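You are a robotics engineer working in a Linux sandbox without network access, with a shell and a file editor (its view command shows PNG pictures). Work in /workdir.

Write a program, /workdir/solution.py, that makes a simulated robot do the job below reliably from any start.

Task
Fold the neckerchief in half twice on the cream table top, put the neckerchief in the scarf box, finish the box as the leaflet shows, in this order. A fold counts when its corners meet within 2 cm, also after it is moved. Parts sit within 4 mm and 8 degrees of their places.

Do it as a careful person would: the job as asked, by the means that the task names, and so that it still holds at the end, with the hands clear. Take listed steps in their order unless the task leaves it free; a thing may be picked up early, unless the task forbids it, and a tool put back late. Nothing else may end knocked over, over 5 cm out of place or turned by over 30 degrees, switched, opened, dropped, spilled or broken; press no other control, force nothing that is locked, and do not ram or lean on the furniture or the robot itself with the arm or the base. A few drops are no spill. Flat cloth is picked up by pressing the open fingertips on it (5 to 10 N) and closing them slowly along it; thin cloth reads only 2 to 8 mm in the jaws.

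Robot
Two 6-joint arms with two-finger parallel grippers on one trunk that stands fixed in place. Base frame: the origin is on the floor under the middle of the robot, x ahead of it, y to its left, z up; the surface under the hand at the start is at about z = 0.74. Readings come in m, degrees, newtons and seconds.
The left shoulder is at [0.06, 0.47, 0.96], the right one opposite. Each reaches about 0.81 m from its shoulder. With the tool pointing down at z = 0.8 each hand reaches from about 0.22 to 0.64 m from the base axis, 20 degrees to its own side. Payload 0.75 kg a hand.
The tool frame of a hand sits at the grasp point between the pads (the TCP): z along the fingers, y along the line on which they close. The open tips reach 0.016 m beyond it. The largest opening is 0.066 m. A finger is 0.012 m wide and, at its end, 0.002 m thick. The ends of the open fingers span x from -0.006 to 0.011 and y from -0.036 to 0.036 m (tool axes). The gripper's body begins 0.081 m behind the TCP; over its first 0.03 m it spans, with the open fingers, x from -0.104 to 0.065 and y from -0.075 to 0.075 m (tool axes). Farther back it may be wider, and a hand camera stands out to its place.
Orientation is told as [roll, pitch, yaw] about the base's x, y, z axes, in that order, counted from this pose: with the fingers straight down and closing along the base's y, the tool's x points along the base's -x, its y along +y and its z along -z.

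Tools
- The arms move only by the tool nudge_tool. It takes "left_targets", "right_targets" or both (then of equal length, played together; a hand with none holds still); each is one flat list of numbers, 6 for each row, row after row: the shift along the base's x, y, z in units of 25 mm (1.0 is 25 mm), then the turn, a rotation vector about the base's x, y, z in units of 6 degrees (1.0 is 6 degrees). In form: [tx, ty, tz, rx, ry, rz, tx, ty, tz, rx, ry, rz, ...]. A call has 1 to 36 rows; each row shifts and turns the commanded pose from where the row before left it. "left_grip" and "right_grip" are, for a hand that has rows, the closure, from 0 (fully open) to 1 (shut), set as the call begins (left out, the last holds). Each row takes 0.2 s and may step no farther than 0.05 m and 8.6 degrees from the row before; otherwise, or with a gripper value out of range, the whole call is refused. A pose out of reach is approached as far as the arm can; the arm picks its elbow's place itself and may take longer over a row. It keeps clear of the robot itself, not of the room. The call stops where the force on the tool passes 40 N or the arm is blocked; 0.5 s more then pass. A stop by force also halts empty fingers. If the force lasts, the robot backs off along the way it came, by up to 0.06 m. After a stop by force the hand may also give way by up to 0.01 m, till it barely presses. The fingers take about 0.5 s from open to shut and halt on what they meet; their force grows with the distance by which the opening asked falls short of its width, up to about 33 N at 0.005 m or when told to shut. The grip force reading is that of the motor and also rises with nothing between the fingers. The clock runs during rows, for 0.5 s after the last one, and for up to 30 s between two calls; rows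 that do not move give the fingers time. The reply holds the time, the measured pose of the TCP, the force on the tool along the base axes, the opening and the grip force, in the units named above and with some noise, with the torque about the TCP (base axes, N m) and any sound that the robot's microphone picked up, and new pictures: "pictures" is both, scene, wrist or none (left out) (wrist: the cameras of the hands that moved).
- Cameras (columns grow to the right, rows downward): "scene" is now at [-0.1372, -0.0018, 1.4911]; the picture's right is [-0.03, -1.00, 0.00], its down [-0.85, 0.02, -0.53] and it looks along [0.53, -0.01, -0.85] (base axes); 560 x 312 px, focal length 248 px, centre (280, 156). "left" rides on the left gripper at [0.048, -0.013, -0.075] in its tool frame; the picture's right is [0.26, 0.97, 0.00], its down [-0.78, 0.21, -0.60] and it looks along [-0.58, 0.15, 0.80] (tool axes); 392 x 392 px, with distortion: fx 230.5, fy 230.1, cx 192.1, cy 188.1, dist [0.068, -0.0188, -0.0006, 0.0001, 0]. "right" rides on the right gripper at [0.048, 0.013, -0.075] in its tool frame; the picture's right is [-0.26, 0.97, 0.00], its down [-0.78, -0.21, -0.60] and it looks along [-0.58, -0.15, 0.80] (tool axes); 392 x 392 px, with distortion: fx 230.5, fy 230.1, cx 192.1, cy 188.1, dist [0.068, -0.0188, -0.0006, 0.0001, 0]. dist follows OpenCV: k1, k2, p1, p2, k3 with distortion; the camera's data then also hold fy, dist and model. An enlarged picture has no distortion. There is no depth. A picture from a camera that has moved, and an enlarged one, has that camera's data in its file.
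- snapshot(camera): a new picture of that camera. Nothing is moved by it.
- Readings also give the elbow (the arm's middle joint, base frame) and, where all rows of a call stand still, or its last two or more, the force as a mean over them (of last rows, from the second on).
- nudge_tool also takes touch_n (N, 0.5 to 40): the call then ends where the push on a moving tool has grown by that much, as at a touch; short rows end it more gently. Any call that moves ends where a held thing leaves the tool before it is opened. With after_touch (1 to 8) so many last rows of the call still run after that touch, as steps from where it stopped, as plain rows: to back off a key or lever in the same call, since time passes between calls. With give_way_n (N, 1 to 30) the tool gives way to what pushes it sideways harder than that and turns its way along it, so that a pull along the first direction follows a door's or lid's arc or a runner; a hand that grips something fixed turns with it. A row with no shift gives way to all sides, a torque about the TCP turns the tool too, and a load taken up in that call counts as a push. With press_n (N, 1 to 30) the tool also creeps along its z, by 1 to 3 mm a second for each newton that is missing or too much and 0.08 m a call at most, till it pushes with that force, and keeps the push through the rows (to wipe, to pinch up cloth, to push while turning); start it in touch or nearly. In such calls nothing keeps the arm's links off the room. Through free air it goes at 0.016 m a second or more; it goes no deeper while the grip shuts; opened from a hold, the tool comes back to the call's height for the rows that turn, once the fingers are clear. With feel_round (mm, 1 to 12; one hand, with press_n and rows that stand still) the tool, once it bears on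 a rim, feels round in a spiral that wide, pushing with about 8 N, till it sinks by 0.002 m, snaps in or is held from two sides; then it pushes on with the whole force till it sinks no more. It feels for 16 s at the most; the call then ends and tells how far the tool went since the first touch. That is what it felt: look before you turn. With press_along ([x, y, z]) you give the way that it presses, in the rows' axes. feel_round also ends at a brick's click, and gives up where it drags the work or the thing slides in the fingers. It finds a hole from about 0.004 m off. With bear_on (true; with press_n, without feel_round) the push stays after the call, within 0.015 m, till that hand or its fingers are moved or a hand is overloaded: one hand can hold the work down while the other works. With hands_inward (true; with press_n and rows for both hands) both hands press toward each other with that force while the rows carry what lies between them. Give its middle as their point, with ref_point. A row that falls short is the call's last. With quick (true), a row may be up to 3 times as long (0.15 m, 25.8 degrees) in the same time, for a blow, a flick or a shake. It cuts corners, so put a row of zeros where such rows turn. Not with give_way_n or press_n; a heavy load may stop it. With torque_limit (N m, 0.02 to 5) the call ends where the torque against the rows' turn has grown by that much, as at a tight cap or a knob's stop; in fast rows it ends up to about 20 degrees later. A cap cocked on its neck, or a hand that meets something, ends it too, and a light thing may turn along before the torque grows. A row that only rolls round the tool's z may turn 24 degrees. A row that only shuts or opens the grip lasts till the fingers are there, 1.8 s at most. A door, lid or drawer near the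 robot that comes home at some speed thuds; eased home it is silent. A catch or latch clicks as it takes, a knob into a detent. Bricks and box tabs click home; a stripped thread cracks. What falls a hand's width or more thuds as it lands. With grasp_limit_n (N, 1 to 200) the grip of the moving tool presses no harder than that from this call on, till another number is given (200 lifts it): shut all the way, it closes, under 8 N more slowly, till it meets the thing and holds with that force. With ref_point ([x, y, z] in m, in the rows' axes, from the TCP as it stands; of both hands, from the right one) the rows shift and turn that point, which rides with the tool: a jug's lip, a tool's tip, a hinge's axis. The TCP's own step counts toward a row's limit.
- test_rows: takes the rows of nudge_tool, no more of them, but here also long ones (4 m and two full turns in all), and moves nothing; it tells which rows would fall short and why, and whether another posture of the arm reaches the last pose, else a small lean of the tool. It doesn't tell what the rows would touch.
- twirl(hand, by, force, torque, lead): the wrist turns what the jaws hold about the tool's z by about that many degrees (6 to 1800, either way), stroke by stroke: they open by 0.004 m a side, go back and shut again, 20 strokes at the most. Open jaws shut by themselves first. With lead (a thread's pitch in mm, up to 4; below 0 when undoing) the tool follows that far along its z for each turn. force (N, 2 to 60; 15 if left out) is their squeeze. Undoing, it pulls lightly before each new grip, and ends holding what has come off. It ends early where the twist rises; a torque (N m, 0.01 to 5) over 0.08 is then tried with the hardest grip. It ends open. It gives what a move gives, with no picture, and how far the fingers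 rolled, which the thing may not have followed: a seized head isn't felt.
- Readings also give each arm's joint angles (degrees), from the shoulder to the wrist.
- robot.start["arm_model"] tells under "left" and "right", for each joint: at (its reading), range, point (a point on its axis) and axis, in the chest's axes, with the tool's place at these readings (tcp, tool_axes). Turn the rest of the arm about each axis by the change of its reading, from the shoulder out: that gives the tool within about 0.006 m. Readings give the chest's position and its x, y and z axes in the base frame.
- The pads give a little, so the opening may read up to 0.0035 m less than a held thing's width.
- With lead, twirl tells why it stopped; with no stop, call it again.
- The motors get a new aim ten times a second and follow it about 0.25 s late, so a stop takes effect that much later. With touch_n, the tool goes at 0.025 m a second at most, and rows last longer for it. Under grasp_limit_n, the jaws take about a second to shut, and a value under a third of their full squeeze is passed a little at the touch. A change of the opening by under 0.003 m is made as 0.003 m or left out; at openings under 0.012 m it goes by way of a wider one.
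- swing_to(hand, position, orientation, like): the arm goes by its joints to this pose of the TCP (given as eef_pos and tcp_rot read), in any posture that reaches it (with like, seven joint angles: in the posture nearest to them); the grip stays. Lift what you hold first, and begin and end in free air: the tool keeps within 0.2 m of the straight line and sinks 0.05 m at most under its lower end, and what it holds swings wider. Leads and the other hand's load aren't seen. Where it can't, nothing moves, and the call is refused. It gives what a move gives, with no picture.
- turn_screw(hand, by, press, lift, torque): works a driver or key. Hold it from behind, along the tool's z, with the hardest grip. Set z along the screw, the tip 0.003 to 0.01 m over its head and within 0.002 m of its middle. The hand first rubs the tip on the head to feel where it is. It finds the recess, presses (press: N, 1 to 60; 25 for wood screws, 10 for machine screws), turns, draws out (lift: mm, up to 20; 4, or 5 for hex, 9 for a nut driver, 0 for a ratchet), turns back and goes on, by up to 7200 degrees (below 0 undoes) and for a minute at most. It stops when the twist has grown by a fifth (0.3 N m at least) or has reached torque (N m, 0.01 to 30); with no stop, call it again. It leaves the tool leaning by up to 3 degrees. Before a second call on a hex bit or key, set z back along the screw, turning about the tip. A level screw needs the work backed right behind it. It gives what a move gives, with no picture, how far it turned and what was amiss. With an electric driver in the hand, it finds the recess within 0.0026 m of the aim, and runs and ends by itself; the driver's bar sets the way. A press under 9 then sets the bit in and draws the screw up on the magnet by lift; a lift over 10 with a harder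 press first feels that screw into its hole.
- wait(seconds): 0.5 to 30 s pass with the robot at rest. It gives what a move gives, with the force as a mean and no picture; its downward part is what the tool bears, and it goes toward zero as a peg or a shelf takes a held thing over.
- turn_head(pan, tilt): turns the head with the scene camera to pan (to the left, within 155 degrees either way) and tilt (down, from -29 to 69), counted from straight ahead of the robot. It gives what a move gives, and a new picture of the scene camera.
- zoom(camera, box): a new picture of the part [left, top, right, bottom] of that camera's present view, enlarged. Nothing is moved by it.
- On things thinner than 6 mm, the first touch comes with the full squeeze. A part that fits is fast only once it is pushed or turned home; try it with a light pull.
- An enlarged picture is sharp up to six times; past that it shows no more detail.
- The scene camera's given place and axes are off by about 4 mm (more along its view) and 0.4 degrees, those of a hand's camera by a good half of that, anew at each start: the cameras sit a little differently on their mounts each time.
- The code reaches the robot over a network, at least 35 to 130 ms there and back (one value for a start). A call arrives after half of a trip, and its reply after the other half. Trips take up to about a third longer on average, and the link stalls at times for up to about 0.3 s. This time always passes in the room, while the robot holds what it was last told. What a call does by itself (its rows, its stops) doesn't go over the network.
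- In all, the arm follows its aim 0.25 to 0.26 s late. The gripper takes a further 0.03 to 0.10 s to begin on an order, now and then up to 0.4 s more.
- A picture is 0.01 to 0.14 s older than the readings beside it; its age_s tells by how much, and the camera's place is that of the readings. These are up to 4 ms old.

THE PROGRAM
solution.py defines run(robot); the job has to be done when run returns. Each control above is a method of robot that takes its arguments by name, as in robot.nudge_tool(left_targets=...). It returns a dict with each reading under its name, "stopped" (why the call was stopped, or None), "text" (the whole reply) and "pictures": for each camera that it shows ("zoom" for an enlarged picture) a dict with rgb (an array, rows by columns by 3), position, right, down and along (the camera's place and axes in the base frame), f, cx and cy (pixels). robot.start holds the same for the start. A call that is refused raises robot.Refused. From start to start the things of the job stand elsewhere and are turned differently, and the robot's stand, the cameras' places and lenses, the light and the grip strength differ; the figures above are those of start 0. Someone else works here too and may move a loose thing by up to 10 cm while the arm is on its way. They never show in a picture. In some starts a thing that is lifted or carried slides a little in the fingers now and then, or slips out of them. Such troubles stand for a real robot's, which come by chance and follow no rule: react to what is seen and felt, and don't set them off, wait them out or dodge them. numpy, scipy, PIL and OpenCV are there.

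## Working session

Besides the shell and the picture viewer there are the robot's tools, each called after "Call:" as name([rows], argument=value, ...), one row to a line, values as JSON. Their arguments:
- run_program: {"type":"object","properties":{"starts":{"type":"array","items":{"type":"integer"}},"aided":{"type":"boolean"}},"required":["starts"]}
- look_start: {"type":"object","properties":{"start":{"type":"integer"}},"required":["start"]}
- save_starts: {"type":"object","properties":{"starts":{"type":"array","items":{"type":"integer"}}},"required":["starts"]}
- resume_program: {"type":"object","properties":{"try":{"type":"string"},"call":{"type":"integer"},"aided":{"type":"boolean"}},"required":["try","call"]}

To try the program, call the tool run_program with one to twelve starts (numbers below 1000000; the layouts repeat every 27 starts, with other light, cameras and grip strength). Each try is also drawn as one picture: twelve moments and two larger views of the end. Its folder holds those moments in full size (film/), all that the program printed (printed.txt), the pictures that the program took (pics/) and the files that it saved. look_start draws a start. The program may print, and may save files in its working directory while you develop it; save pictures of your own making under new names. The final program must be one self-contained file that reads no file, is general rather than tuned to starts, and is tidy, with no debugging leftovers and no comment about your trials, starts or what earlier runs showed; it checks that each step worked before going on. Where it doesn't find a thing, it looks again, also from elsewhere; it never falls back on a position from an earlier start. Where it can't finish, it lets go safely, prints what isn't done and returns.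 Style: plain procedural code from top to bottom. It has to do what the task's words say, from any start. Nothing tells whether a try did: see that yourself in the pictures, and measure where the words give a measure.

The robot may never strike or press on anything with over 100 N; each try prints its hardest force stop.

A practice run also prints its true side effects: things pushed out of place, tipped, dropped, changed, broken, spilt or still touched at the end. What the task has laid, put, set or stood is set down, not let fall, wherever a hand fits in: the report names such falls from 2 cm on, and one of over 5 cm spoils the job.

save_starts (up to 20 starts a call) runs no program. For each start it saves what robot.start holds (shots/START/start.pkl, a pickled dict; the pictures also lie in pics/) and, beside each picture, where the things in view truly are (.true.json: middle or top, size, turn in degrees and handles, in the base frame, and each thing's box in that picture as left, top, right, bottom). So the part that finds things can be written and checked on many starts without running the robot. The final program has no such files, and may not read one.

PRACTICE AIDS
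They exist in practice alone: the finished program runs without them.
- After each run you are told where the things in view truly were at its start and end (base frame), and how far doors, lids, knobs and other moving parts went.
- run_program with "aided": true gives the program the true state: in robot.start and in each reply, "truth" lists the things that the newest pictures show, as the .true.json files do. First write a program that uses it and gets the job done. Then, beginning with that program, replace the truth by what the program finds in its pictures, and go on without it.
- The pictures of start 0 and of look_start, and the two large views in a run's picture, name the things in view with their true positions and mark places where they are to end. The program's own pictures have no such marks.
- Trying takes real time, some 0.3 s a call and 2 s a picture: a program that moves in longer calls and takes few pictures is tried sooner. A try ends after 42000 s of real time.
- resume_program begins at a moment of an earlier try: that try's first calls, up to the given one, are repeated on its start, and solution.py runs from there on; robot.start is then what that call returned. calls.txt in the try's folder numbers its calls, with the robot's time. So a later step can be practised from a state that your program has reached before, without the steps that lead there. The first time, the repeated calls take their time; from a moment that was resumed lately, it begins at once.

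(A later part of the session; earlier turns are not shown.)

Call:
run_program(starts=[0,1,2,5,6,8,9,11,18,20,22,23], aided=true)

```text
start 0: the program ran to its end; ended at 1074 s after 598 calls; force stops 0; side effects: none; picture: runs/111_start0/film.png
truly, at the start (base frame, m): neckerchief middle [0.467, 0.0, 0.759], its own corners [[0.483, 0.082, 0.741], [0.401, -0.006, 0.741], [0.448, -0.144, 0.741], [0.556, -0.004, 0.741]], 22% lying open; scarf box top [0.359, -0.385, 0.744], turned -90.0 degrees; scarf box lid middle [0.422, 0.461, 0.766], turned -96.0 degrees; scent bottle middle [0.715, 0.154, 0.756], turned -11.0 degrees; cedar block middle [0.626, 0.424, 0.755], turned 90.0 degrees; ring case middle [0.594, 0.254, 0.755], turned 81.0 degrees; guest soap middle [0.575, -0.12, 0.754], turned 78.0 degrees; lip balm middle [0.613, -0.399, 0.754], turned -33.0 degrees; scarf box middle [0.39, -0.385, 0.76], turned -90.0 degrees
truly, at the end (base frame, m): neckerchief middle [0.454, -0.012, 0.744], its own corners [[0.589, 0.022, 0.741], [0.577, 0.031, 0.742], [0.572, 0.03, 0.744], [0.514, 0.029, 0.741]], 26% lying open; cream table top top [0.56, 0.0, 0.74], turned -90.0 degrees; scarf box top [0.359, -0.385, 0.744], turned -90.0 degrees; scarf box lid middle [0.41, 0.46, 0.766], turned -95.0 degrees; ring case middle [0.625, 0.319, 0.755], turned 90.0 degrees; scarf box middle [0.39, -0.385, 0.76], turned -90.0 degrees

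start 1: the program ran to its end; ended at 1054 s after 521 calls; force stops 0; side effects: none; picture: runs/111_start1/film.png
truly, at the start (base frame, m): neckerchief middle [0.411, -0.02, 0.761], its own corners [[0.378, 0.086, 0.741], [0.364, -0.036, 0.741], [0.48, -0.151, 0.741], [0.441, 0.03, 0.741]], 25% lying open; cream table top top [0.56, 0.0, 0.74], turned -90.0 degrees; scarf box top [0.359, -0.385, 0.744], turned -90.0 degrees; scarf box lid middle [0.38, 0.41, 0.766], turned -95.0 degrees; scent bottle middle [0.721, 0.333, 0.756], turned -116.0 degrees; cedar block middle [0.661, 0.289, 0.755], turned 177.0 degrees; ring case middle [0.594, 0.123, 0.755], turned 52.0 degrees; guest soap middle [0.64, -0.383, 0.754], turned 91.0 degrees; lip balm middle [0.58, -0.354, 0.754], turned -31.0 degrees
truly, at the end (base frame, m): neckerchief middle [0.348, -0.047, 0.742], its own corners [[0.442, 0.147, 0.745], [0.433, 0.147, 0.743], [0.432, -0.242, 0.751], [0.441, -0.246, 0.743]], 51% lying open; cream table top top [0.56, 0.0, 0.74], turned -90.0 degrees; scarf box lid middle [0.38, 0.41, 0.766], turned -95.0 degrees; cedar block middle [0.661, 0.289, 0.755], turned 177.0 degrees; guest soap middle [0.64, -0.383, 0.754], turned 91.0 degrees; scarf box middle [0.39, -0.385, 0.76], turned -90.0 degrees

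start 2: the program ran to its end; ended at 1060 s after 599 calls; force stops 0; side effects: none; picture: runs/111_start2/film.png
truly, at the start (base frame, m): neckerchief middle [0.406, 0.063, 0.76], its own corners [[0.422, 0.143, 0.741], [0.341, 0.051, 0.741], [0.328, -0.071, 0.741], [0.514, 0.111, 0.742]], 23% lying open; cream table top top [0.56, 0.1, 0.74], turned -90.0 degrees; scarf box top [0.36, -0.285, 0.744], turned -90.0 degrees; scarf box lid middle [0.41, 0.489, 0.766], turned -90.0 degrees; scent bottle middle [0.627, 0.624, 0.756], turned 124.0 degrees; cedar block middle [0.454, 0.237, 0.755], turned 76.0 degrees; ring case middle [0.271, 0.223, 0.755], turned 82.0 degrees; guest soap middle [0.608, -0.227, 0.754], turned -61.0 degrees; lip balm middle [0.628, 0.02, 0.754], turned 34.0 degrees; scarf box middle [0.39, -0.285, 0.76], turned -90.0 degrees
truly, at the end (base frame, m): neckerchief middle [0.441, 0.069, 0.742], its own corners [[0.63, 0.27, 0.745], [0.261, 0.229, 0.741], [0.248, -0.078, 0.741], [0.626, -0.118, 0.749]], 94% lying open; cream table top top [0.56, 0.1, 0.74], turned -90.0 degrees; scarf box lid middle [0.41, 0.489, 0.766], turned -90.0 degrees; scent bottle middle [0.627, 0.624, 0.756], turned 124.0 degrees

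start 5: the program ran to its end; ended at 1044 s after 509 calls; force stops 0; side effects: none; picture: runs/111_start5/film.png
truly, at the start (base frame, m): neckerchief middle [0.438, -0.102, 0.76], its own corners [[0.411, -0.018, 0.741], [0.373, -0.146, 0.741], [0.442, -0.26, 0.741], [0.513, -0.087, 0.741]], 26% lying open; cream table top top [0.56, -0.05, 0.74], turned -90.0 degrees; scarf box top [0.359, -0.435, 0.744], turned -90.0 degrees; scarf box lid middle [0.39, 0.309, 0.766], turned -169.0 degrees; scent bottle middle [0.645, 0.379, 0.756], turned -21.0 degrees; cedar block middle [0.585, 0.284, 0.755], turned -15.0 degrees; ring case middle [0.597, 0.055, 0.755], turned 47.0 degrees; guest soap middle [0.585, -0.314, 0.754], turned -162.0 degrees; lip balm middle [0.631, -0.141, 0.754], turned -35.0 degrees; scarf box middle [0.39, -0.435, 0.76], turned -90.0 degrees
truly, at the end (base frame, m): neckerchief middle [0.48, -0.051, 0.749], its own corners [[0.463, -0.168, 0.768], [0.408, 0.012, 0.743], [0.553, 0.117, 0.741], [0.412, -0.105, 0.753]], 33% lying open; cream table top top [0.56, -0.05, 0.74], turned -90.0 degrees; scarf box top [0.359, -0.435, 0.744], turned -90.0 degrees; scarf box lid middle [0.39, 0.309, 0.766], turned -169.0 degrees; cedar block middle [0.585, 0.284, 0.755], turned -15.0 degrees; guest soap middle [0.561, -0.633, 0.754], turned 179.0 degrees; lip balm middle [0.603, -0.535, 0.754], turned -91.0 degrees; scarf box middle [0.39, -0.435, 0.76], turned -90.0 degrees

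start 6: the program ran to its end; ended at 1051 s after 572 calls; force stops 0; side effects: none; picture: runs/111_start6/film.png
truly, at the start (base frame, m): neckerchief middle [0.38, -0.123, 0.76], its own corners [[0.414, -0.033, 0.741], [0.317, -0.112, 0.741], [0.322, -0.271, 0.741], [0.467, -0.089, 0.741]], 22% lying open; cream table top top [0.56, -0.1, 0.74], turned -90.0 degrees; scarf box top [0.359, -0.485, 0.744], turned -90.0 degrees; scarf box lid middle [0.367, 0.352, 0.766], turned -171.0 degrees; scent bottle middle [0.558, 0.107, 0.756], turned -157.0 degrees; cedar block middle [0.614, -0.121, 0.755], turned -166.0 degrees; ring case middle [0.555, 0.393, 0.755], turned 146.0 degrees; guest soap middle [0.604, -0.235, 0.754], turned 100.0 degrees; lip balm middle [0.582, -0.404, 0.754], turned 137.0 degrees; scarf box middle [0.39, -0.485, 0.76], turned -90.0 degrees; leaflet middle [0.778, -0.477, 0.873], turned -95.0 degrees
truly, at the end (base frame, m): neckerchief middle [0.445, -0.051, 0.742], its own corners [[0.636, -0.253, 0.741], [0.63, 0.133, 0.742], [0.255, 0.151, 0.743], [0.248, -0.24, 0.747]], 97% lying open; cream table top top [0.56, -0.1, 0.74], turned -90.0 degrees; scarf box top [0.354, -0.487, 0.744], turned -89.0 degrees; scarf box lid middle [0.367, 0.352, 0.766], turned -171.0 degrees; scent bottle middle [0.563, 0.296, 0.756], turned -90.0 degrees; cedar block middle [0.459, -0.68, 0.755], turned 135.0 degrees; lip balm middle [0.54, -0.684, 0.754], turned 44.0 degrees; scarf box middle [0.385, -0.487, 0.76], turned -89.0 degrees

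start 8: the program ran to its end; ended at 1089 s after 549 calls; force stops 1, the hardest at 40 N; side effects: none; picture: runs/111_start8/film.png
truly, at the start (base frame, m): neckerchief middle [0.487, -0.034, 0.759], its own corners [[0.471, 0.055, 0.741], [0.434, -0.062, 0.741], [0.464, -0.208, 0.741], [0.537, 0.018, 0.741]], 23% lying open; scarf box top [0.359, -0.385, 0.744], turned -90.0 degrees; scarf box lid middle [0.419, 0.438, 0.766], turned -28.0 degrees; scent bottle middle [0.529, 0.194, 0.756], turned -71.0 degrees; cedar block middle [0.693, 0.355, 0.755], turned -64.0 degrees; ring case middle [0.338, 0.018, 0.755], turned 37.0 degrees; guest soap middle [0.572, -0.153, 0.754], turned 88.0 degrees; lip balm middle [0.665, -0.444, 0.754], turned -176.0 degrees; folded shorts middle [0.339, 1.111, 0.78], turned -90.0 degrees; folded shorts middle [0.34, 1.118, 0.764], turned -89.0 degrees; folded shorts middle [0.347, 1.118, 0.748], turned -91.0 degrees
truly, at the end (base frame, m): neckerchief middle [0.454, -0.026, 0.744], its own corners [[0.587, 0.015, 0.743], [0.573, 0.005, 0.742], [0.586, -0.009, 0.745], [0.547, 0.01, 0.741]], 26% lying open; cream table top top [0.56, 0.0, 0.74], turned -90.0 degrees; scarf box top [0.359, -0.385, 0.744], turned -90.0 degrees; scarf box lid middle [0.419, 0.438, 0.766], turned -28.0 degrees; scent bottle middle [0.583, 0.342, 0.756], turned 1.0 degrees; cedar block middle [0.693, 0.355, 0.755], turned -64.0 degrees; ring case middle [0.28, -0.578, 0.755], turned -44.0 degrees; scarf box middle [0.39, -0.385, 0.76], turned -90.0 degrees

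start 9: the program ran to its end; ended at 1225 s after 811 calls; force stops 0; side effects: none; picture: runs/111_start9/film.png
truly, at the start (base frame, m): neckerchief middle [0.41, -0.052, 0.761], its own corners [[0.377, 0.064, 0.744], [0.362, -0.053, 0.741], [0.407, -0.228, 0.741], [0.482, 0.009, 0.741]], 21% lying open; cream table top top [0.56, 0.0, 0.74], turned -90.0 degrees; scarf box top [0.359, -0.385, 0.744], turned -90.0 degrees; scarf box lid middle [0.426, 0.376, 0.766], turned -91.0 degrees; scent bottle middle [0.396, 0.182, 0.756], turned -121.0 degrees; cedar block middle [0.531, 0.143, 0.755], turned 158.0 degrees; ring case middle [0.719, 0.305, 0.755], turned -101.0 degrees; guest soap middle [0.624, -0.306, 0.754], turned -35.0 degrees; lip balm middle [0.663, -0.075, 0.754], turned 88.0 degrees; scarf box middle [0.39, -0.385, 0.76], turned -90.0 degrees
truly, at the end (base frame, m): neckerchief middle [0.372, -0.373, 0.747], its own corners [[0.468, -0.288, 0.747], [0.471, -0.28, 0.746], [0.476, -0.278, 0.745], [0.459, -0.294, 0.75]], 26% lying open; scarf box top [0.358, -0.385, 0.744], turned -91.0 degrees; scarf box lid middle [0.387, -0.385, 0.786], turned -91.0 degrees; cedar block middle [0.512, -0.345, 0.759], turned 89.0 degrees; ring case middle [0.512, -0.389, 0.759], turned 179.0 degrees; scarf box middle [0.388, -0.386, 0.76], turned -91.0 degrees

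start 11: the program ran to its end; ended at 1017 s after 562 calls; force stops 0; side effects: none; picture: runs/111_start11/film.png
truly, at the start (base frame, m): neckerchief middle [0.412, 0.025, 0.759], its own corners [[0.374, 0.126, 0.741], [0.35, 0.002, 0.741], [0.414, -0.166, 0.741], [0.485, 0.098, 0.741]], 26% lying open; cream table top top [0.56, 0.05, 0.74], turned -90.0 degrees; scarf box top [0.359, -0.335, 0.744], turned -90.0 degrees; scarf box lid middle [0.396, 0.453, 0.766], turned -86.0 degrees; scent bottle middle [0.715, 0.382, 0.756], turned 58.0 degrees; cedar block middle [0.429, 0.279, 0.755], turned -78.0 degrees; ring case middle [0.605, 0.258, 0.755], turned 100.0 degrees; guest soap middle [0.628, -0.355, 0.754], turned 44.0 degrees; lip balm middle [0.583, -0.208, 0.754], turned 65.0 degrees; scarf box middle [0.39, -0.335, 0.76], turned -90.0 degrees; leaflet middle [0.786, -0.164, 0.873], turned -92.0 degrees
truly, at the end (base frame, m): neckerchief middle [0.41, -0.023, 0.758], its own corners [[0.422, -0.117, 0.741], [0.391, -0.102, 0.741], [0.412, -0.013, 0.742], [0.344, 0.022, 0.741]], 19% lying open; cream table top top [0.56, 0.05, 0.74], turned -90.0 degrees; scarf box lid middle [0.396, 0.453, 0.766], turned -86.0 degrees; scent bottle middle [0.715, 0.382, 0.756], turned 58.0 degrees; ring case middle [0.623, 0.429, 0.755], turned 90.0 degrees

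start 18: the program ran to its end; ended at 1144 s after 619 calls; force stops 0; side effects: none; picture: runs/111_start18/film.png
truly, at the start (base frame, m): neckerchief middle [0.471, -0.042, 0.758], its own corners [[0.478, 0.056, 0.741], [0.405, -0.046, 0.741], [0.439, -0.206, 0.741], [0.542, -0.008, 0.741]], 24% lying open; cream table top top [0.56, 0.0, 0.74], turned -90.0 degrees; scarf box top [0.36, -0.385, 0.744], turned -90.0 degrees; scarf box lid middle [0.431, 0.394, 0.766], turned -2.0 degrees; scent bottle middle [0.578, 0.115, 0.756], turned -119.0 degrees; cedar block middle [0.606, 0.22, 0.755], turned 110.0 degrees; ring case middle [0.509, 0.141, 0.755], turned 101.0 degrees; guest soap middle [0.638, -0.108, 0.754], turned 163.0 degrees; lip balm middle [0.578, -0.399, 0.754], turned 159.0 degrees; scarf box middle [0.39, -0.385, 0.76], turned -90.0 degrees
truly, at the end (base frame, m): neckerchief middle [0.437, -0.009, 0.744], its own corners [[0.592, 0.178, 0.741], [0.269, 0.157, 0.741], [0.246, -0.174, 0.741], [0.614, -0.194, 0.752]], 84% lying open; cream table top top [0.56, 0.0, 0.74], turned -90.0 degrees; scarf box top [0.359, -0.385, 0.744], turned -90.0 degrees; scarf box lid middle [0.431, 0.394, 0.766], turned -2.0 degrees; scent bottle middle [0.623, 0.324, 0.756], turned -89.0 degrees; ring case middle [0.621, 0.403, 0.755], turned -180.0 degrees; scarf box middle [0.39, -0.385, 0.76], turned -90.0 degrees

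start 20: the program ran to its end; ended at 1055 s after 584 calls; force stops 0; side effects: none; picture: runs/111_start20/film.png
truly, at the start (base frame, m): neckerchief middle [0.428, 0.032, 0.76], its own corners [[0.415, 0.115, 0.743], [0.373, 0.008, 0.741], [0.386, -0.129, 0.741], [0.496, 0.055, 0.741]], 27% lying open; cream table top top [0.56, 0.1, 0.74], turned -90.0 degrees; scarf box top [0.359, -0.285, 0.744], turned -90.0 degrees; scarf box lid middle [0.421, 0.566, 0.766], turned -165.0 degrees; scent bottle middle [0.587, 0.306, 0.756], turned 173.0 degrees; cedar block middle [0.67, 0.2, 0.755], turned 121.0 degrees; ring case middle [0.598, 0.201, 0.755], turned 86.0 degrees; guest soap middle [0.607, -0.321, 0.754], turned 163.0 degrees; lip balm middle [0.608, -0.086, 0.754], turned 79.0 degrees; scarf box middle [0.39, -0.285, 0.76], turned -90.0 degrees; leaflet middle [0.798, -0.207, 0.873], turned -89.0 degrees
truly, at the end (base frame, m): neckerchief middle [0.42, 0.047, 0.743], its own corners [[0.55, 0.067, 0.741], [0.54, 0.102, 0.747], [0.547, 0.099, 0.741], [0.513, 0.08, 0.74]], 27% lying open; cream table top top [0.56, 0.1, 0.74], turned -90.0 degrees; scarf box lid middle [0.421, 0.566, 0.766], turned -165.0 degrees; scent bottle middle [0.618, 0.402, 0.756], turned -180.0 degrees; lip balm middle [0.499, -0.477, 0.754], turned 90.0 degrees

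start 22: the program ran to its end; ended at 1316 s after 681 calls; force stops 0; side effects: none; picture: runs/111_start22/film.png
truly, at the start (base frame, m): neckerchief middle [0.452, -0.043, 0.756], its own corners [[0.425, 0.042, 0.741], [0.391, -0.075, 0.741], [0.434, -0.214, 0.741], [0.528, 0.0, 0.741]], 26% lying open; scarf box top [0.359, -0.385, 0.744], turned -90.0 degrees; scarf box lid middle [0.41, 0.323, 0.766], turned -3.0 degrees; scent bottle middle [0.718, 0.55, 0.756], turned -113.0 degrees; cedar block middle [0.582, 0.174, 0.755], turned -123.0 degrees; ring case middle [0.59, 0.348, 0.755], turned -114.0 degrees; guest soap middle [0.625, -0.237, 0.754], turned 62.0 degrees; lip balm middle [0.631, -0.02, 0.754], turned -118.0 degrees; scarf box middle [0.39, -0.385, 0.76], turned -90.0 degrees
truly, at the end (base frame, m): neckerchief middle [0.388, -0.045, 0.747], its own corners [[0.245, 0.119, 0.768], [0.255, -0.225, 0.741], [0.625, -0.155, 0.742], [0.476, 0.017, 0.744]], 58% lying open; cream table top top [0.56, 0.0, 0.74], turned -90.0 degrees; scarf box top [0.359, -0.385, 0.744], turned -90.0 degrees; scarf box lid middle [0.41, 0.323, 0.766], turned -3.0 degrees; scent bottle middle [0.718, 0.55, 0.756], turned -113.0 degrees; ring case middle [0.59, 0.348, 0.755], turned -114.0 degrees; lip balm middle [0.65, -0.017, 0.754], turned -88.0 degrees; scarf box middle [0.39, -0.385, 0.76], turned -90.0 degrees

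start 23: the program ran to its end; ended at 1082 s after 706 calls; force stops 0; side effects: none; picture: runs/111_start23/film.png
truly, at the start (base frame, m): neckerchief middle [0.448, 0.005, 0.761], its own corners [[0.415, 0.095, 0.741], [0.4, -0.027, 0.741], [0.452, -0.168, 0.741], [0.499, 0.066, 0.741]], 25% lying open; cream table top top [0.56, 0.0, 0.74], turned -90.0 degrees; scarf box top [0.359, -0.385, 0.744], turned -90.0 degrees; scarf box lid middle [0.374, 0.407, 0.766], turned -178.0 degrees; scent bottle middle [0.714, 0.423, 0.756], turned -139.0 degrees; cedar block middle [0.694, 0.229, 0.755], turned 60.0 degrees; ring case middle [0.613, 0.449, 0.755], turned -30.0 degrees; guest soap middle [0.597, -0.422, 0.754], turned 74.0 degrees; lip balm middle [0.581, -0.237, 0.754], turned -49.0 degrees; scarf box middle [0.39, -0.385, 0.76], turned -90.0 degrees
truly, at the end (base frame, m): neckerchief middle [0.364, -0.381, 0.746], its own corners [[0.44, -0.277, 0.748], [0.442, -0.286, 0.748], [0.449, -0.28, 0.745], [0.45, -0.28, 0.75]], 26% lying open; scarf box top [0.355, -0.387, 0.744], turned -91.0 degrees; scarf box lid middle [0.386, -0.387, 0.786], turned 89.0 degrees; scent bottle middle [0.51, -0.297, 0.76], turned -91.0 degrees; cedar block middle [0.51, -0.345, 0.759], turned -1.0 degrees; ring case middle [0.509, -0.39, 0.759], turned -91.0 degrees; scarf box middle [0.386, -0.387, 0.76], turned -91.0 degrees
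```

```bash
cd /workdir; python3 tmp/us.py 111
```

```text
111_start0 n0/0 
   222 #141 FROM_HEAP rb w30 n0/0 
   262 #163 FROM_HEAP rb w20 ~ lC w22 PC ~ rC w22 t292 L c.04/2 c.17/-60 L c.04/4 c.16/-58 L c.07/3 c.15/-59 n4/29 
   420 #243 BY_EDGE w22/132 n4/30 
   464 #265 BY_EDGE cl0.82 n4/30 
   486 #273 BY_EDGE cl0.83 n4/30 
   509 #281 FROM_HEAP rC w126 n3/30 
   549 #304 BY_EDGE cl1.00 n3/30 
   571 #312 BY_EDGE cl1.08 n3/30 
   594 #320 BY_EDGE cl1.10 n3/30 
   616 #328 FROM_HEAP rC w20 ~ lC w22 PC ~ lC w32 ~ lC w20 PC ~ lC w22 t282 L L c.03/10 c.06/-1 n3/48 c.03/9 c.06/-1 
   856 #448 FIRST_FOLD w22/20 laidA[12/29] n2/21 S[11/30/399] ONCE[5,4,7] ONCE[3,-4,24] 
   913 #482 SECOND_FOLD s6[0,4] s7[-2,-3] s8[1,2] laidB[75] Hnone laidB[75] Hnone laidB[74] Hnone laidB[74] Hnone n1/9 S[5/15/75] TWICE[4,-4,2,16]
111_start1 n0/0 
   133 #81 FROM_HEAP rb w22 ~ ~ lC w22 PC ~ rC w22 t299 L c.02/4 c.06/11 n4/49 c.03/4 c.06/11 
   289 #157 FIRST_FOLD w22/22 laidA[16/49] n2/20 S[16/49/406] ONCE[12,9,18] ONCE[38,-3,31] 
   337 #184 BY_EDGE w27/23 len0.33 t301 n1/16 
   401 #215 BY_EDGE cl0.75 n1/16 
   422 #224 BY_EDGE cl0.74 n1/16 
   444 #233 FROM_HEAP lb w19 ~ ~ ~ ~ rb w20 PC ~ lC w22 PC ~ rC !!short ~ rb w22 PC ~ rC w22 t308 L c.03/2 c.26/9 L c.02/2 c.16/9 L c.02/3 c.17/10 n3/42 
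   774 #385 BY_EDGE w22/19 len0.33 t318 n3/48 c.07/8 c.30/-2 
   852 #419 BY_EDGE w23/20 len0.33 t311 n3/47 c.24/2 
   930 #452 BY_EDGE w23/23 len0.33 t300 L c.08/11 c.10/3 n4/49 c.07/11 c.10/3 
   994 #486 FIRST_FOLD w22/22 laidA[10/13] n2/21 S[9/13/393] ONCE[5,-4,6] ONCE[2,0,4]
111_start2 n1/1 
   216 #130 FROM_HEAP rC w23 ~ lb w22 PC ~ lC w22 t298 L c.01/4 c.05/4 n4/49 c.01/4 c.05/4 
   359 #208 FIRST_FOLD w21/23 laidA[12/21] n2/21 S[12/20/398] ONCE[8,1,11] ONCE[9,-2,14] 
   411 #242 SECOND_FOLD s7[0,0] laidB[42] Hnone laidB[42] Hnone laidB[53] Hnone laidB[48] Hnone n1/9 S[5/5/47] TWICE[-2,-2,-2,3] 
   526 #308 FROM_HEAP lC w21 ~ rC w22 PC ~ lC w20 t299 L c.01/6 c.04/7 n4/49 c.01/6 c.04/7 
   670 #385 FIRST_FOLD w22/22 laidA[14/21] n2/21 S[14/20/400] ONCE[5,1,6] ONCE[3,-1,9] 
   716 #412 SECOND_FOLD s9[1,4] s12[0,-1] laidB[45] Hnone laidB[44] Hnone laidB[59] Hnone laidB[55] Hnone n1/9 S[2/8/56] TWICE[-2,-1,-6,17] 
   840 #487 FROM_HEAP lC w23 ~ rC w23 PC ~ lC w22 t302 L c.02/7 c.02/6 n4/41 
   977 #557 BY_EDGE w23/29 len0.33 t282 L c.01/5 c.03/6 n3/47 c.01/5 c.03/6
111_start5 n0/0 
   179 #105 FROM_HEAP rb n0/0 
   195 #113 FROM_HEAP rb w22 ~ lC w25 PC ~ ~ ~ ~ ~ ~ ~ n0/0 
   406 #193 FROM_HEAP rb w96 n0/0 
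   445 #216 FROM_HEAP w19 n0/0 
   493 #239 FROM_HEAP rb w22 ~ lC w19 PC ~ rC w22 t292 L c.08/5 c.14/-59 L c.09/5 c.20/-55 L c.08/5 c.21/-53 n4/26 
   657 #327 BY_EDGE w28/53 len0.26 t218 L L c.26/5 L c.13/6 n1/11 
   746 #372 FROM_HEAP rb w22 ~ ~ ~ ~ lb w19 PC ~ rC w22 PC ~ lC ~ lC w22 PC ~ lC w28 n1/3
111_start6 n0/0 
   222 #149 FROM_HEAP rb w0 n0/0 
   258 #173 FROM_HEAP rb !!slip w0 n0/0 
   297 #197 FROM_HEAP rb w22 ~ ~ ~ ~ lC w26 ~ ~ n0/0 
   462 #263 FROM_HEAP w30 n0/0 
   508 #289 FROM_HEAP rb w34 n0/0 
   551 #313 FROM_HEAP rb w22 ~ lC w19 PC ~ ~ ~ rC w21 PC ~ rC w22 t331 L c.04/7 L c.04/7 L c.04/7 n3/40 
   813 #461 BY_EDGE w22/21 len0.33 t305 n4/49 c.10/8 c.13/10 
   893 #501 BY_EDGE w21/26 len0.33 t305 L c.05/6 c.07/8 n3/45 c.05/8 c.07/8 
   972 #538 BY_EDGE w22/22 len0.33 t302 n4/48 c.07/8 c.37/8
111_start8 !!force 
   183 #108 FETCH_CLOTH w24 n0/0 
   225 #131 FROM_HEAP rb w18 ~ lC w21 PC ~ rC !!short w24 t292 L c.03/7 c.03/2 n3/38 
   373 #209 BY_EDGE w30/36 len0.33 t299 n4/49 c.07/7 c.20/7 
   446 #239 BY_EDGE !!slip w0/24 n4/49 c.05/8 c.15/9 
   512 #267 BY_EDGE !!slip w0/24 n4/49 c.05/7 c.16/8 
   570 #289 FROM_HEAP rC w21 ~ lC w21 PC ~ lC w33 ~ lb w21 PC ~ ~ ~ lb w21 PC ~ lC w21 t299 L c.02/6 c.04/12 L c.01/6 c.04/13 L c.02/6 c.03/12 n3/48 c.02/6 c.04/12 
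   914 #447 FIRST_FOLD w21/21 laidA[15/42] n2/21 S[15/41/400] ONCE[7,2,8] ONCE[10,-3,10] 
   961 #474 SECOND_FOLD s9[-2,2] s9[0,-2] laidB[36] Hnone laidB[40] Hnone laidB[43] Hnone laidB[44] Hnone n1/8 S[17/19/44] TWICE[-3,10,0,2]
111_start9 n0/0 
   228 #134 FROM_HEAP rb w22 ~ ~ lC w22 PC ~ rC w24 t302 L c.03/7 c.08/6 n4/49 c.03/7 c.08/6 
   384 #215 FIRST_FOLD w22/22 laidA[12/19] n2/21 S[11/18/403] ONCE[6,-1,12] ONCE[8,5,7] 
   437 #249 SECOND_FOLD s7[-1,0] laidB[14] Hnone laidB[13] Hnone laidB[17] Hnone laidB[13] Hnone n1/9 S[1/1/12] TWICE[0,3,3,-3] 
   563 #322 BOX_SQUARE BOXED[24] DONE:fold_into_box DONE:pack_gifts END[22] DONE:close_box
111_start11 n1/2 
   217 #137 FROM_HEAP rC w24 ~ lb w24 PC ~ lC w24 t301 L c.04/5 c.20/5 L c.04/6 c.05/7 n3/48 c.04/5 c.05/7 
   375 #229 FIRST_FOLD w24/24 laidA[12/20] n2/21 S[13/21/401] ONCE[11,7,16] ONCE[8,-2,15] 
   424 #256 SECOND_FOLD s7[-1,-1] laidB[24] Hnone laidB[26] Hnone laidB[26] Hnone laidB[32] Hnone n1/9 S[13/13/32] TWICE[-3,5,-2,6] 
   544 #327 BOX_SQUARE 
   591 #353 FETCH_CLOTH w24 n0/0 S[30/43/74] 
   632 #376 FROM_HEAP w120 n0/0 S[22/35/81] 
   669 #397 FROM_HEAP rb w120 n0/0 S[24/33/82] 
   705 #420 FROM_HEAP rb w32 ~ ~ lC w20 PC ~ rC ~ rC w24 PC ~ lC w24 t300 L c.03/1 c.15/11 L c.03/0 c.16/11 L c.03/-1 c.13/10 n4/49 c.03/-1 c.13/10 
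   961 #538 FROM_HEAP w20 n0/0
111_start18 n0/0 
   283 #187 FROM_HEAP rb w20 ~ ~ ~ ~ lb w20 PC ~ rC w24 PC ~ lC w20 t337 L c.03/9 L c.03/9 L c.03/8 n1/22 
   537 #309 FROM_HEAP lC w20 ~ rb w31 ~ rC w24 PC ~ rC w24 t297 L c.05/7 c.12/5 n4/45 c.05/7 c.12/5 
   736 #410 BY_EDGE w20/20 len0.33 t300 L c.11/5 c.15/7 L c.18/5 L c.16/4 n2/32 
   835 #458 BY_EDGE !!slip w0/20 n2/32 
   878 #482 BY_EDGE w20/24 len0.29 t251 L L c.22/4 L c.19/3 n2/20 
   969 #535 FROM_HEAP rC w20 ~ lb w20 PC ~ lC !!short w20 t285 L c.14/4 c.26/9 L c.14/3 c.22/9 L c.20/4 c.24/8 n2/29
111_start20 n1/1 
   260 #164 FROM_HEAP rC w21 ~ lb w39 ~ lC w21 PC ~ lC w15 t334 L c.04/7 L c.04/5 L c.04/6 n2/26 
   471 #267 BY_EDGE w24/36 len0.27 t205 L c.05/5 L c.04/6 L c.05/6 n2/32 
   556 #308 BY_EDGE w21/24 len0.23 t185 L c.04/6 L c.05/6 L c.04/5 n2/31 
   647 #358 BY_EDGE w24/21 len0.33 t296 L c.09/12 L c.08/12 L c.10/13 n2/43 c.09/12 
   742 #410 FROM_HEAP lC w24 ~ rC w21 PC ~ lC w21 t300 L c.03/3 c.05/6 n4/49 c.03/3 c.05/6 
   881 #482 FIRST_FOLD w21/21 laidA[13/24] n2/21 S[13/24/398] ONCE[6,3,11] ONCE[9,-2,12] 
   927 #509 SECOND_FOLD s4[4,1] s4[-1,1] laidB[36] Hnone laidB[37] Hnone laidB[42] Hnone laidB[39] Hnone n1/9 S[10/32/39] TWICE[-4,18,3,-21]
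111_start22 n1/0 
   138 #99 FROM_HEAP rC w22 ~ lb !!slip w0 ~ lb w22 PC ~ lC !!short w28 !!short ~ lb w22 PC ~ lC w22 t337 L c.05/11 c.05/5 n2/39 
   454 #254 BY_EDGE w22/22 len0.33 t301 n4/49 c.10/9 c.10/7 
   545 #287 FIRST_FOLD cl0.73 n4/49 c.10/9 c.10/8 
   561 #297 FIRST_FOLD cl0.70 n4/49 
   576 #307 BY_EDGE w19/22 len0.33 t312 L c.07/7 c.09/10 n3/44 c.07/7 c.09/10 
   655 #345 FIRST_FOLD cl0.61 n3/44 c.07/7 c.09/10 
   671 #355 FIRST_FOLD cl0.60 n3/44 
   687 #365 BY_EDGE w22/22 len0.33 t297 n4/49 c.11/9 c.14/8 
   762 #410 BY_EDGE w22/22 len0.33 t316 L c.06/6 c.07/9 n3/38 
   865 #460 BY_EDGE w22/22 len0.33 t301 n3/48 c.13/8 c.15/9 
   966 #513 FROM_HEAP rC w22 ~ lC w22 PC ~ rC w37 ~ rb w19 PC ~ ~ rC w22 t282 L c.05/10 L c.06/9 L c.05/9 n1/18
111_start23 n1/1 
   168 #109 FROM_HEAP rb w20 ~ ~ ~ lC w34 ~ lC w22 PC ~ rC w22 t333 L c.02/4 c.04/9 n4/49 c.02/5 c.04/9 
   396 #224 FIRST_FOLD w23/22 laidA[8/13] n2/21 S[8/13/393] ONCE[5,-2,17] ONCE[6,2,10] 
   442 #251 SECOND_FOLD s8[-1,1] laidB[18] Hnone laidB[18] Hnone laidB[17] Hnone laidB[20] Hnone n1/8 S[5/9/20] TWICE[4,7,4,-6] 
   553 #315 BOX_SQUARE BOXED[11] DONE:fold_into_box !!nudge_tool stopped in row 5 (right hand) DONE:pack_gifts END[11] DONE:close_box
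```

```bash
cd /workdir; cat tmp/fc.py tmp/states.py tmp/cz.py dev/off.py; python3 tmp/fc.py 111 | head -60
```

```text
import sys; sys.path.insert(0,'/workdir/dev')
from off import *
import off
def note(*a): pass
rows=[]
for f in sorted(glob.glob('/workdir/runs/%s_start*/*_state.pkl'%sys.argv[1])):
    if 'mark' in f: continue
    v,T=load(f)
    if 'neckerchief' not in T or T['neckerchief']['lies_open']<.85: continue
    y=cloth_middle(); plan=cloth_plan(v,np.array([.2,y-.3]),np.array([.7,y+.3]))
    corners=[s for s,_ in find_corners(plan,.4)]; edges=by_edges(flat_part(plan,corners)); C=np.array(T['neckerchief']['own_corners'])
    outline=plan['low']+cloth_outline(plan)[0]*plan['cell']; out=[]
    for e in edges:
        if (1,1) not in e: out.append('   --'); continue
        inner=e[1,1]; sheet,miss=fit_print(plan,e.get((0,0),inner),CORNER_PATCH)
        k=np.argmin(np.linalg.norm(C[:,:2]-inner[0],axis=1)); err=np.r_[C[k,:2]-inner[0],C[k,2]-.741]
        d=unit(sheet[1]+sheet[2]); near=outline[np.linalg.norm(outline-inner[0],axis=1)<.06]
        tip=near[np.argmin(near@d)] if len(near) else inner[0]+1
        out.append('x%.2f c%d T%2.0f(z%2.0f) m%.2f dr%2.0f gap%3.0f tip%2.0f'%(inner[0][0],k,1000*np.linalg.norm(err),1000*err[2],miss,1000*dist(sheet[0],inner[0]),1000*(tip-sheet[0])@d,1000*dist(tip,inner[0])))
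    print(f.split('/')[-2][:3]+'_'+f.split('/')[-2][9:],f.split('/')[-1][:3],'n%d'%len(edges[0]),' | '.join(sorted(out)))
import sys; sys.path.insert(0,'/workdir/dev')
from off import *
# usage: states.py cols scale run_start:call ...
ims=[]
for a in sys.argv[3:]:
    d,calls=a.split(':'); d=glob.glob('/workdir/runs/'+d.replace('_','_start'))[0]
    F=sorted(glob.glob(d+'/*_state.pkl')+glob.glob(d+'/*_boxed.pkl'),key=lambda f:int(f.split('/')[-1].split('_')[0]))
    F=[f for f in F if 'mark' not in f]
    for c in calls.split(','):
        f=F[int(c[1:])] if c[0]=='i' else [f for f in F if int(f.split('/')[-1].split('_')[0])==int(c)][0]
        v,T=load(f); y=cloth_middle(); plan=cloth_plan(v,np.array([.2,y-.3]),np.array([.72,y+.3]))
        im=draw_corners(v,plan,[],T,float(sys.argv[2])); cv2.putText(im,a.split(':')[0]+' '+f.split('/')[-1][:-10],(3,14),0,.45,(0,0,255),1); ims.append(im)
montage('/workdir/tmp/a.png',ims,int(sys.argv[1]))
import sys; sys.path.insert(0,'/workdir/dev')
from off import *
# cz.py run_start:iN ... : the four true corners, enlarged
ims=[]
for a in sys.argv[1:]:
    d,calls=a.split(':'); D=run_dir(d)
    F=sorted([f for f in glob.glob(D+'/*_state.pkl') if 'mark' not in f],key=lambda f:int(f.split('/')[-1].split('_')[0]))
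    for c in calls.split(','):
        v,T=load(F[int(c[1:])]); C=np.array(T['neckerchief']['own_corners'])
        for k,p in enumerate(C):
            lo=p[:2]-.055; im=plan_of(v,lo,lo+.11,.002,.0006)[0][::-1,::-1].copy()
            q=on_level(v,project(v,p),.002)[:2]; q=(q-lo)/.0006
            cv2.circle(im,(int(im.shape[1]-1-q[1]),int(im.shape[0]-1-q[0])),3,(0,255,255),1)
            cv2.putText(im,'%s %s c%d z%d'%(d[4:],c,k,(p[2]-.74)*1000),(3,12),0,.4,(0,0,255),1); ims.append(im)
montage('/workdir/tmp/a.png',ims,8)
"""offline helper: from off import *"""
import glob,pickle,json,sys
for _p in sorted(glob.glob('/workdir/dev/p[1-7]*.py')): exec(compile(open(_p).read(),_p,'exec'))
np.set_printoptions(precision=3,suppress=True,linewidth=200)
def note(*a): print(*a)
def mark(*a): pass
def dump(*a): pass
def meet(*a): pass
def loadpic(base):
    p=json.load(open(base+'.json')); p['rgb']=cv2.imread(base+'.png')[...,::-1].copy()
    for k in('position','right','down','along'): p[k]=np.array(p[k])
    return p
def start(s):
    d=pickle.load(open(f'/workdir/shots/{s}/start.pkl','rb'))
    W.update(reply=d,table=.74,scene={'mount':np.eye(4)}); load_arms(d)
    v=view_of(d['pictures']['scene'],'scene'); learn_tint(v); W['overview']=v
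    T={t['name']:t for t in json.load(open(f'/workdir/shots/{s}/pics/000_scene.true.json'))['things'] if 'centre' in t}
    return v,T
def load(f):
    obj,st,T=pickle.load(open(f,'rb')); W.update(st); return obj,T
def montage(path,ims,cols,sc=1):
    ims=[cv2.resize(np.ascontiguousarray(i),None,fx=sc,fy=sc,interpolation=cv2.INTER_AREA if sc<1 else cv2.INTER_CUBIC) if sc!=1 else i for i in ims]
    ims=[np.dstack([i]*3) if i.ndim==2 else i for i in ims]
    H=max(i.shape[0] for i in ims); Wd=max(i.shape[1] for i in ims)
    ims=[cv2.copyMakeBorder(np.ascontiguousarray(i),0,H-i.shape[0]+2,0,Wd-i.shape[1]+2,0) for i in ims]
    while len(ims)%cols: ims.append(ims[0]*0)
    cv2.imwrite(path,np.vstack([np.hstack(ims[i:i+cols]) for i in range(0,len(ims),cols)])[...,::-1])
def draw_corners(v,plan,corners,T=None,sc=1.0):
    lo=plan['low']; hi=lo+np.array(plan['ink'].shape)*plan['cell']; c=.0015/sc
    im=plan_of(v,lo,hi,.002,c)[0][::-1,::-1].copy()
    def px(p): q=(np.asarray(p)[:2]-lo)/c; return (int(im.shape[1]-1-q[1]),int(im.shape[0]-1-q[0]))
    for sh,m in corners:
        for k in (1,2): cv2.line(im,px(sh[0]),px(sh[0]+.07*sh[k]),(0,255,0) if m<.5 else (0,160,255),1)
        cv2.putText(im,'%.2f'%m,px(sh[0]),0,.45,(0,0,0),1)
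    if T and 'neckerchief' in T:
        for p in T['neckerchief']['own_corners']: cv2.circle(im,px(p),3,(0,255,255),1)
    return im
def draw_nodes(v,plan,sheets,T=None,sc=1.0):
    im=draw_corners(v,plan,[],T,sc); lo=plan['low']; c=.0015/sc
    def px(p): q=(np.asarray(p)[:2]-lo)/c; return (int(im.shape[1]-1-q[1]),int(im.shape[0]-1-q[0]))
    for n,sh in sheets.items():
        p=on_sheet(sh,NODES[list(n)])
        for k in (1,2): cv2.line(im,px(p-.012*sh[k]),px(p+.012*sh[k]),(0,255,0),1)
    return im
def margins(grips,path,show=True):
    worst={}
    for h in HANDS:
        poses=[bar_poses(grips,*p)[h] for p in path]; q=solve_arm(h,poses[0],None,-30); out=[]
        for A,B in zip(poses,poses[1:]):
            Q=[]
            for t in np.linspace(0,1,7)[1:]:
                q=None if q is None else solve_arm(h,between(A,B,t),q,-60)
                if q is not None: Q.append(np.degrees(q))
            if q is None: out.append((-99,'X')); continue
            Q=np.array(Q); c=clearance(gripper_points(B,0),np.array([PLATE]))
            m=[Q[:,2].min()-20,Q[:,4].min()-8,126-Q[:,4].max(),175-abs(Q[:,5]).max(),175-abs(Q[:,3]).max(),c*1000,70-Q[:,1].max()]
            out.append((round(min(m)),'espRfPh'[int(np.argmin(m))]))
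        if show: print(h,' '.join('%d%s'%o for o in out))
        worst[h]=min(out)
    return worst
def run_dir(r): return '/workdir/runs/%s_start%s'%tuple(r.split('_'))
def zoom_at(d,call):
    """the zoom picture taken at (or last before) this call; W must be loaded"""
    z=[int(l.split()[0]) for l in open(d+'/calls.txt') if l.split()[-1]=='zoom']; P=sorted(glob.glob(d+'/pics/*_zoom.png'),key=lambda f:int(f.split('/')[-1].split('_')[0]))
    k=max(i for i,c in enumerate(z) if c<=call)
    return view_of(loadpic(P[k][:-4]),'scene')
111_0 448 n48 x0.24 c1 T15(z 0) m0.09 dr11 gap  1 tip14 | x0.25 c0 T31(z 0) m0.75 dr22 gap  9 tip35 | x0.63 c2 T 7(z 0) m0.03 dr 4 gap 10 tip 8 | x0.63 c3 T21(z19) m0.06 dr 4 gap -1 tip 9
111_1 157 n49 x0.24 c0 T39(z 0) m0.26 dr19 gap  4 tip26 | x0.24 c1 T19(z 0) m0.26 dr17 gap  5 tip23 | x0.62 c2 T 7(z 0) m0.03 dr 2 gap  4 tip 4 | x0.62 c3 T 0(z 0) m0.06 dr 6 gap 11 tip 9
111_1 385 n42 x0.22 c0 T19(z 0) m0.51 dr 9 gap  8 tip18 | x0.24 c3 T18(z 0) m0.31 dr16 gap  1 tip17 | x0.58 c1 T12(z 0) m0.06 dr 2 gap  9 tip13 | x0.63 c2 T 7(z 3) m0.02 dr 1 gap  2 tip 4
111_1 419 n48 x0.24 c0 T 7(z 0) m0.03 dr 2 gap  4 tip 7 | x0.25 c3 T57(z 2) m0.51 dr10 gap 19 tip31 | x0.64 c1 T 4(z 0) m0.07 dr 5 gap  8 tip 8 | x0.65 c2 T 5(z 3) m0.29 dr11 gap -1 tip10
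111_1 452 n47 x0.24 c0 T 8(z 0) m0.02 dr 2 gap  4 tip 6 | x0.25 c3 T 5(z 0) m0.02 dr 4 gap  3 tip 3 | x0.64 c1 T45(z 0) m0.80 dr18 gap -5 tip38 | x0.65 c2 T 9(z 8) m0.24 dr 5 gap  2 tip 9
111_1 486 n49 x0.23 c3 T 7(z 0) m0.07 dr 7 gap  2 tip 8 | x0.24 c0 T11(z 0) m0.06 dr 3 gap  4 tip 8 | x0.62 c1 T 4(z 0) m0.07 dr 4 gap 11 tip 9 | x0.62 c2 T11(z 8) m0.10 dr 7 gap  3 tip 9
111_11 229 n48 x0.24 c1 T44(z 0) m0.39 dr20 gap 10 tip30 | x0.24 c2 T 8(z 0) m0.05 dr 8 gap  2 tip11 | x0.62 c0 T 3(z 0) m0.04 dr 1 gap  5 tip 5 | x0.63 c3 T 7(z 0) m0.05 dr 1 gap  7 tip 7
111_11 538 n49 x0.24 c0 T 6(z 0) m0.06 dr 8 gap  2 tip10 | x0.24 c1 T11(z 0) m0.24 dr14 gap  1 tip14 | x0.63 c2 T 9(z 8) m0.03 dr 3 gap -1 tip 6 | x0.64 c3 T12(z 0) m0.13 dr 3 gap 10 tip13
111_18 410 n45 x0.24 c1 T 7(z 0) m0.05 dr 8 gap  1 tip 9 | x0.24 c2 T15(z 0) m0.41 dr11 gap  5 tip15 | x0.62 c3 T10(z 7) m0.12 dr 2 gap  5 tip 4 | x0.63 c0 T 2(z 0) m0.05 dr 1 gap  7 tip 8
111_18 482 n32    -- | x0.24 c1 T47(z 0) m1.05 dr15 gap 17 tip33 | x0.25 c2 T10(z 3) m0.17 dr 6 gap -0 tip 8 | x0.64 c3 T11(z 7) m0.17 dr 4 gap  5 tip 8
111_2 208 n49 x0.24 c1 T 5(z 0) m0.05 dr 8 gap  3 tip10 | x0.24 c2 T41(z 0) m0.33 dr17 gap  6 tip25 | x0.62 c3 T15(z 9) m0.01 dr 2 gap  4 tip 3 | x0.63 c0 T 7(z 0) m0.05 dr 3 gap  4 tip 6
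111_2 385 n49 x0.24 c1 T 4(z 0) m0.05 dr 7 gap  4 tip10 | x0.24 c2 T19(z 0) m0.26 dr18 gap  1 tip17 | x0.63 c3 T16(z10) m0.01 dr 1 gap  6 tip 5 | x0.64 c0 T 8(z 4) m0.04 dr 6 gap  7 tip 5
111_2 557 n41    -- | x0.24 c1 T30(z 0) m0.14 dr13 gap 12 tip27 | x0.60 c3 T10(z 7) m0.02 dr 7 gap  7 tip 3 | x0.63 c0 T 8(z 4) m0.02 dr 5 gap  6 tip 3
111_2 598 n47 x0.24 c1 T28(z 0) m0.13 dr14 gap  8 tip24 | x0.25 c2 T50(z 0) m0.69 dr18 gap 12 tip31 | x0.63 c0 T 7(z 4) m0.03 dr 5 gap  6 tip 4 | x0.63 c3 T15(z 8) m0.01 dr 2 gap  5 tip 5
111_20 410 n43 x0.24 c3 T51(z 0) m0.98 dr21 gap 11 tip34 | x0.26 c0 T10(z 0) m0.08 dr 5 gap -2 tip 7 | x0.59 c2 T53(z 0) m0.56 dr19 gap 10 tip30 | x0.64 c1 T32(z11) m0.09 dr 6 gap 12 tip20
111_20 482 n49 x0.24 c1 T10(z 0) m0.18 dr16 gap  2 tip16 | x0.24 c2 T11(z 1) m0.21 dr12 gap -0 tip12 | x0.62 c3 T18(z14) m0.03 dr 3 gap  3 tip 3 | x0.64 c0 T11(z 0) m0.05 dr 4 gap  6 tip10
111_22 254 n39    -- | x0.25 c1 T32(z 0) m0.95 dr15 gap 10 tip26 | x0.58 c3 T14(z 9) m0.05 dr 6 gap 10 tip 5 | x0.61 c0 T 5(z 0) m0.05 dr 4 gap  5 tip 1
111_22 287 n49 x0.24 c2 T11(z 2) m0.03 dr 4 gap  8 tip12 | x0.25 c1 T 3(z 0) m0.02 dr 2 gap  4 tip 5 | x0.63 c3 T15(z 8) m0.10 dr10 gap 10 tip11 | x0.65 c0 T 9(z 5) m0.10 dr 5 gap  7 tip10
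111_22 297 n49 x0.24 c2 T11(z 2) m0.03 dr 4 gap  8 tip12 | x0.25 c1 T 3(z 0) m0.02 dr 2 gap  4 tip 5 | x0.63 c3 T14(z 8) m0.10 dr10 gap 10 tip11 | x0.65 c0 T 9(z 5) m0.10 dr 5 gap  8 tip12
111_22 307 n49 x0.24 c2 T11(z 2) m0.03 dr 4 gap  8 tip12 | x0.25 c1 T 3(z 0) m0.02 dr 2 gap  4 tip 5 | x0.63 c3 T14(z 8) m0.10 dr10 gap  9 tip11 | x0.65 c0 T 9(z 5) m0.10 dr 5 gap  7 tip10
111_22 345 n44 x0.24 c2 T 8(z 0) m0.05 dr 5 gap  4 tip 8 | x0.25 c1 T36(z 0) m0.34 dr33 gap 13 tip41 | x0.63 c0 T 5(z 5) m0.07 dr 5 gap  7 tip 4 | x0.63 c3 T14(z 9) m0.09 dr 9 gap 10 tip 8
111_22 355 n44 x0.24 c2 T 9(z 0) m0.05 dr 5 gap  4 tip 8 | x0.25 c1 T36(z 0) m0.33 dr33 gap 13 tip40 | x0.63 c0 T 5(z 5) m0.07 dr 5 gap  7 tip 4 | x0.63 c3 T14(z 9) m0.09 dr 9 gap 10 tip 8
111_22 365 n44 x0.24 c2 T 8(z 0) m0.05 dr 5 gap  4 tip 8 | x0.25 c1 T36(z 0) m0.34 dr34 gap 13 tip41 | x0.63 c0 T 5(z 5) m0.07 dr 5 gap  7 tip 4 | x0.63 c3 T14(z 9) m0.09 dr 9 gap 10 tip 8
111_22 410 n49 x0.24 c2 T 5(z 0) m0.03 dr 4 gap  4 tip 6 | x0.25 c1 T 2(z 0) m0.03 dr 3 gap  4 tip 6 | x0.63 c3 T16(z 8) m0.11 dr 8 gap  9 tip10 | x0.64 c0 T12(z 8) m0.14 dr 1 gap  8 tip 9
111_22 460 n38 x0.24 c1 T62(z 0) m1.17 dr12 gap 19 tip38 | x0.24 c2 T11(z 0) m0.06 dr 5 gap  5 tip10 | x0.61 c0 T 8(z 4) m0.06 dr 5 gap  6 tip 4 | x0.61 c3 T15(z11) m0.07 dr 7 gap  9 tip 7
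111_22 513 n48 x0.24 c2 T 6(z 0) m0.04 dr 2 gap  5 tip 6 | x0.25 c1 T60(z 0) m0.57 dr11 gap 18 tip34 | x0.64 c0 T11(z 7) m0.13 dr 4 gap  8 tip10 | x0.64 c3 T18(z 8) m0.15 dr 9 gap  9 tip14
111_23 224 n49 x0.21 c0 T12(z 1) m0.06 dr 7 gap  8 tip15 | x0.25 c3 T24(z 0) m0.28 dr17 gap  8 tip25 | x0.60 c1 T 5(z 0) m0.04 dr 3 gap  9 tip12 | x0.63 c2 T 7(z 0) m0.02 dr 1 gap  5 tip 4
111_6 461 n40    -- | x0.25 c3 T24(z 0) m0.36 dr21 gap 10 tip33 | x0.55 c1 T15(z 0) m0.18 dr 5 gap 12 tip17 | x0.63 c0 T 4(z 0) m0.04 dr 2 gap  7 tip 6
111_6 501 n49 x0.25 c2 T 9(z 3) m0.02 dr 1 gap  4 tip 5 | x0.25 c3 T 6(z 4) m0.02 dr 3 gap  4 tip 7 | x0.64 c0 T 6(z 0) m0.10 dr 3 gap  8 tip 7 | x0.64 c1 T 9(z 0) m0.13 dr 7 gap  9 tip 9
111_6 538 n45 x0.22 c2 T15(z 3) m0.06 dr10 gap  4 tip13 | x0.24 c3 T26(z 0) m0.93 dr15 gap 12 tip31 | x0.61 c0 T 5(z 0) m0.05 dr 7 gap  8 tip 7 | x0.62 c1 T 7(z 0) m0.07 dr 5 gap  8 tip 5
111_6 571 n48 x0.24 c3 T 9(z 6) m0.03 dr 4 gap  3 tip 7 | x0.25 c2 T 9(z 2) m0.02 dr 2 gap  4 tip 7 | x0.64 c0 T 3(z 0) m0.07 dr 4 gap  8 tip 8 | x0.64 c1 T14(z 1) m0.36 dr10 gap  9 tip19
111_8 209 n38    -- | x0.24 c0 T38(z 0) m0.36 dr18 gap  8 tip31 | x0.59 c2 T 5(z 3) m0.03 dr 7 gap  2 tip 6 | x0.62 c3 T 3(z 0) m0.03 dr 1 gap  7 tip 8
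111_8 239 n49 x0.25 c0 T 2(z 0) m0.04 dr 3 gap  2 tip 2 | x0.25 c1 T 2(z 0) m0.02 dr 0 gap  4 tip 4 | x0.64 c2 T 2(z 0) m0.07 dr 4 gap  7 tip 5 | x0.64 c3 T 6(z 0) m0.19 dr 7 gap  7 tip11
111_8 267 n49 x0.23 c1 T 8(z 0) m0.04 dr 2 gap  6 tip 8 | x0.25 c0 T 4(z 0) m0.05 dr 5 gap  2 tip 8 | x0.63 c2 T 1(z 1) m0.05 dr 6 gap  8 tip 6 | x0.64 c3 T 5(z 0) m0.15 dr 7 gap  9 tip10
111_8 289 n49 x0.23 c1 T20(z 0) m0.11 dr18 gap -1 tip22 | x0.25 c0 T 6(z 0) m0.06 dr 9 gap -1 tip 9 | x0.62 c2 T 1(z 1) m0.05 dr 4 gap  7 tip 6 | x0.64 c3 T 6(z 0) m0.16 dr 8 gap  7 tip 9
111_8 447 n48 x0.24 c0 T 8(z 0) m0.09 dr 7 gap  1 tip11 | x0.24 c1 T28(z 0) m0.47 dr30 gap  8 tip31 | x0.62 c2 T 3(z 1) m0.02 dr 3 gap  6 tip 6 | x0.63 c3 T29(z15) m0.04 dr 3 gap 12 tip19
111_9 215 n49 x0.23 c1 T13(z 0) m0.09 dr10 gap  4 tip13 | x0.25 c0 T 5(z 2) m0.07 dr 5 gap  0 tip 9 | x0.63 c2 T 6(z 0) m0.08 dr 3 gap  6 tip 9 | x0.63 c3 T 4(z 1) m0.03 dr 2 gap  7 tip 6
```

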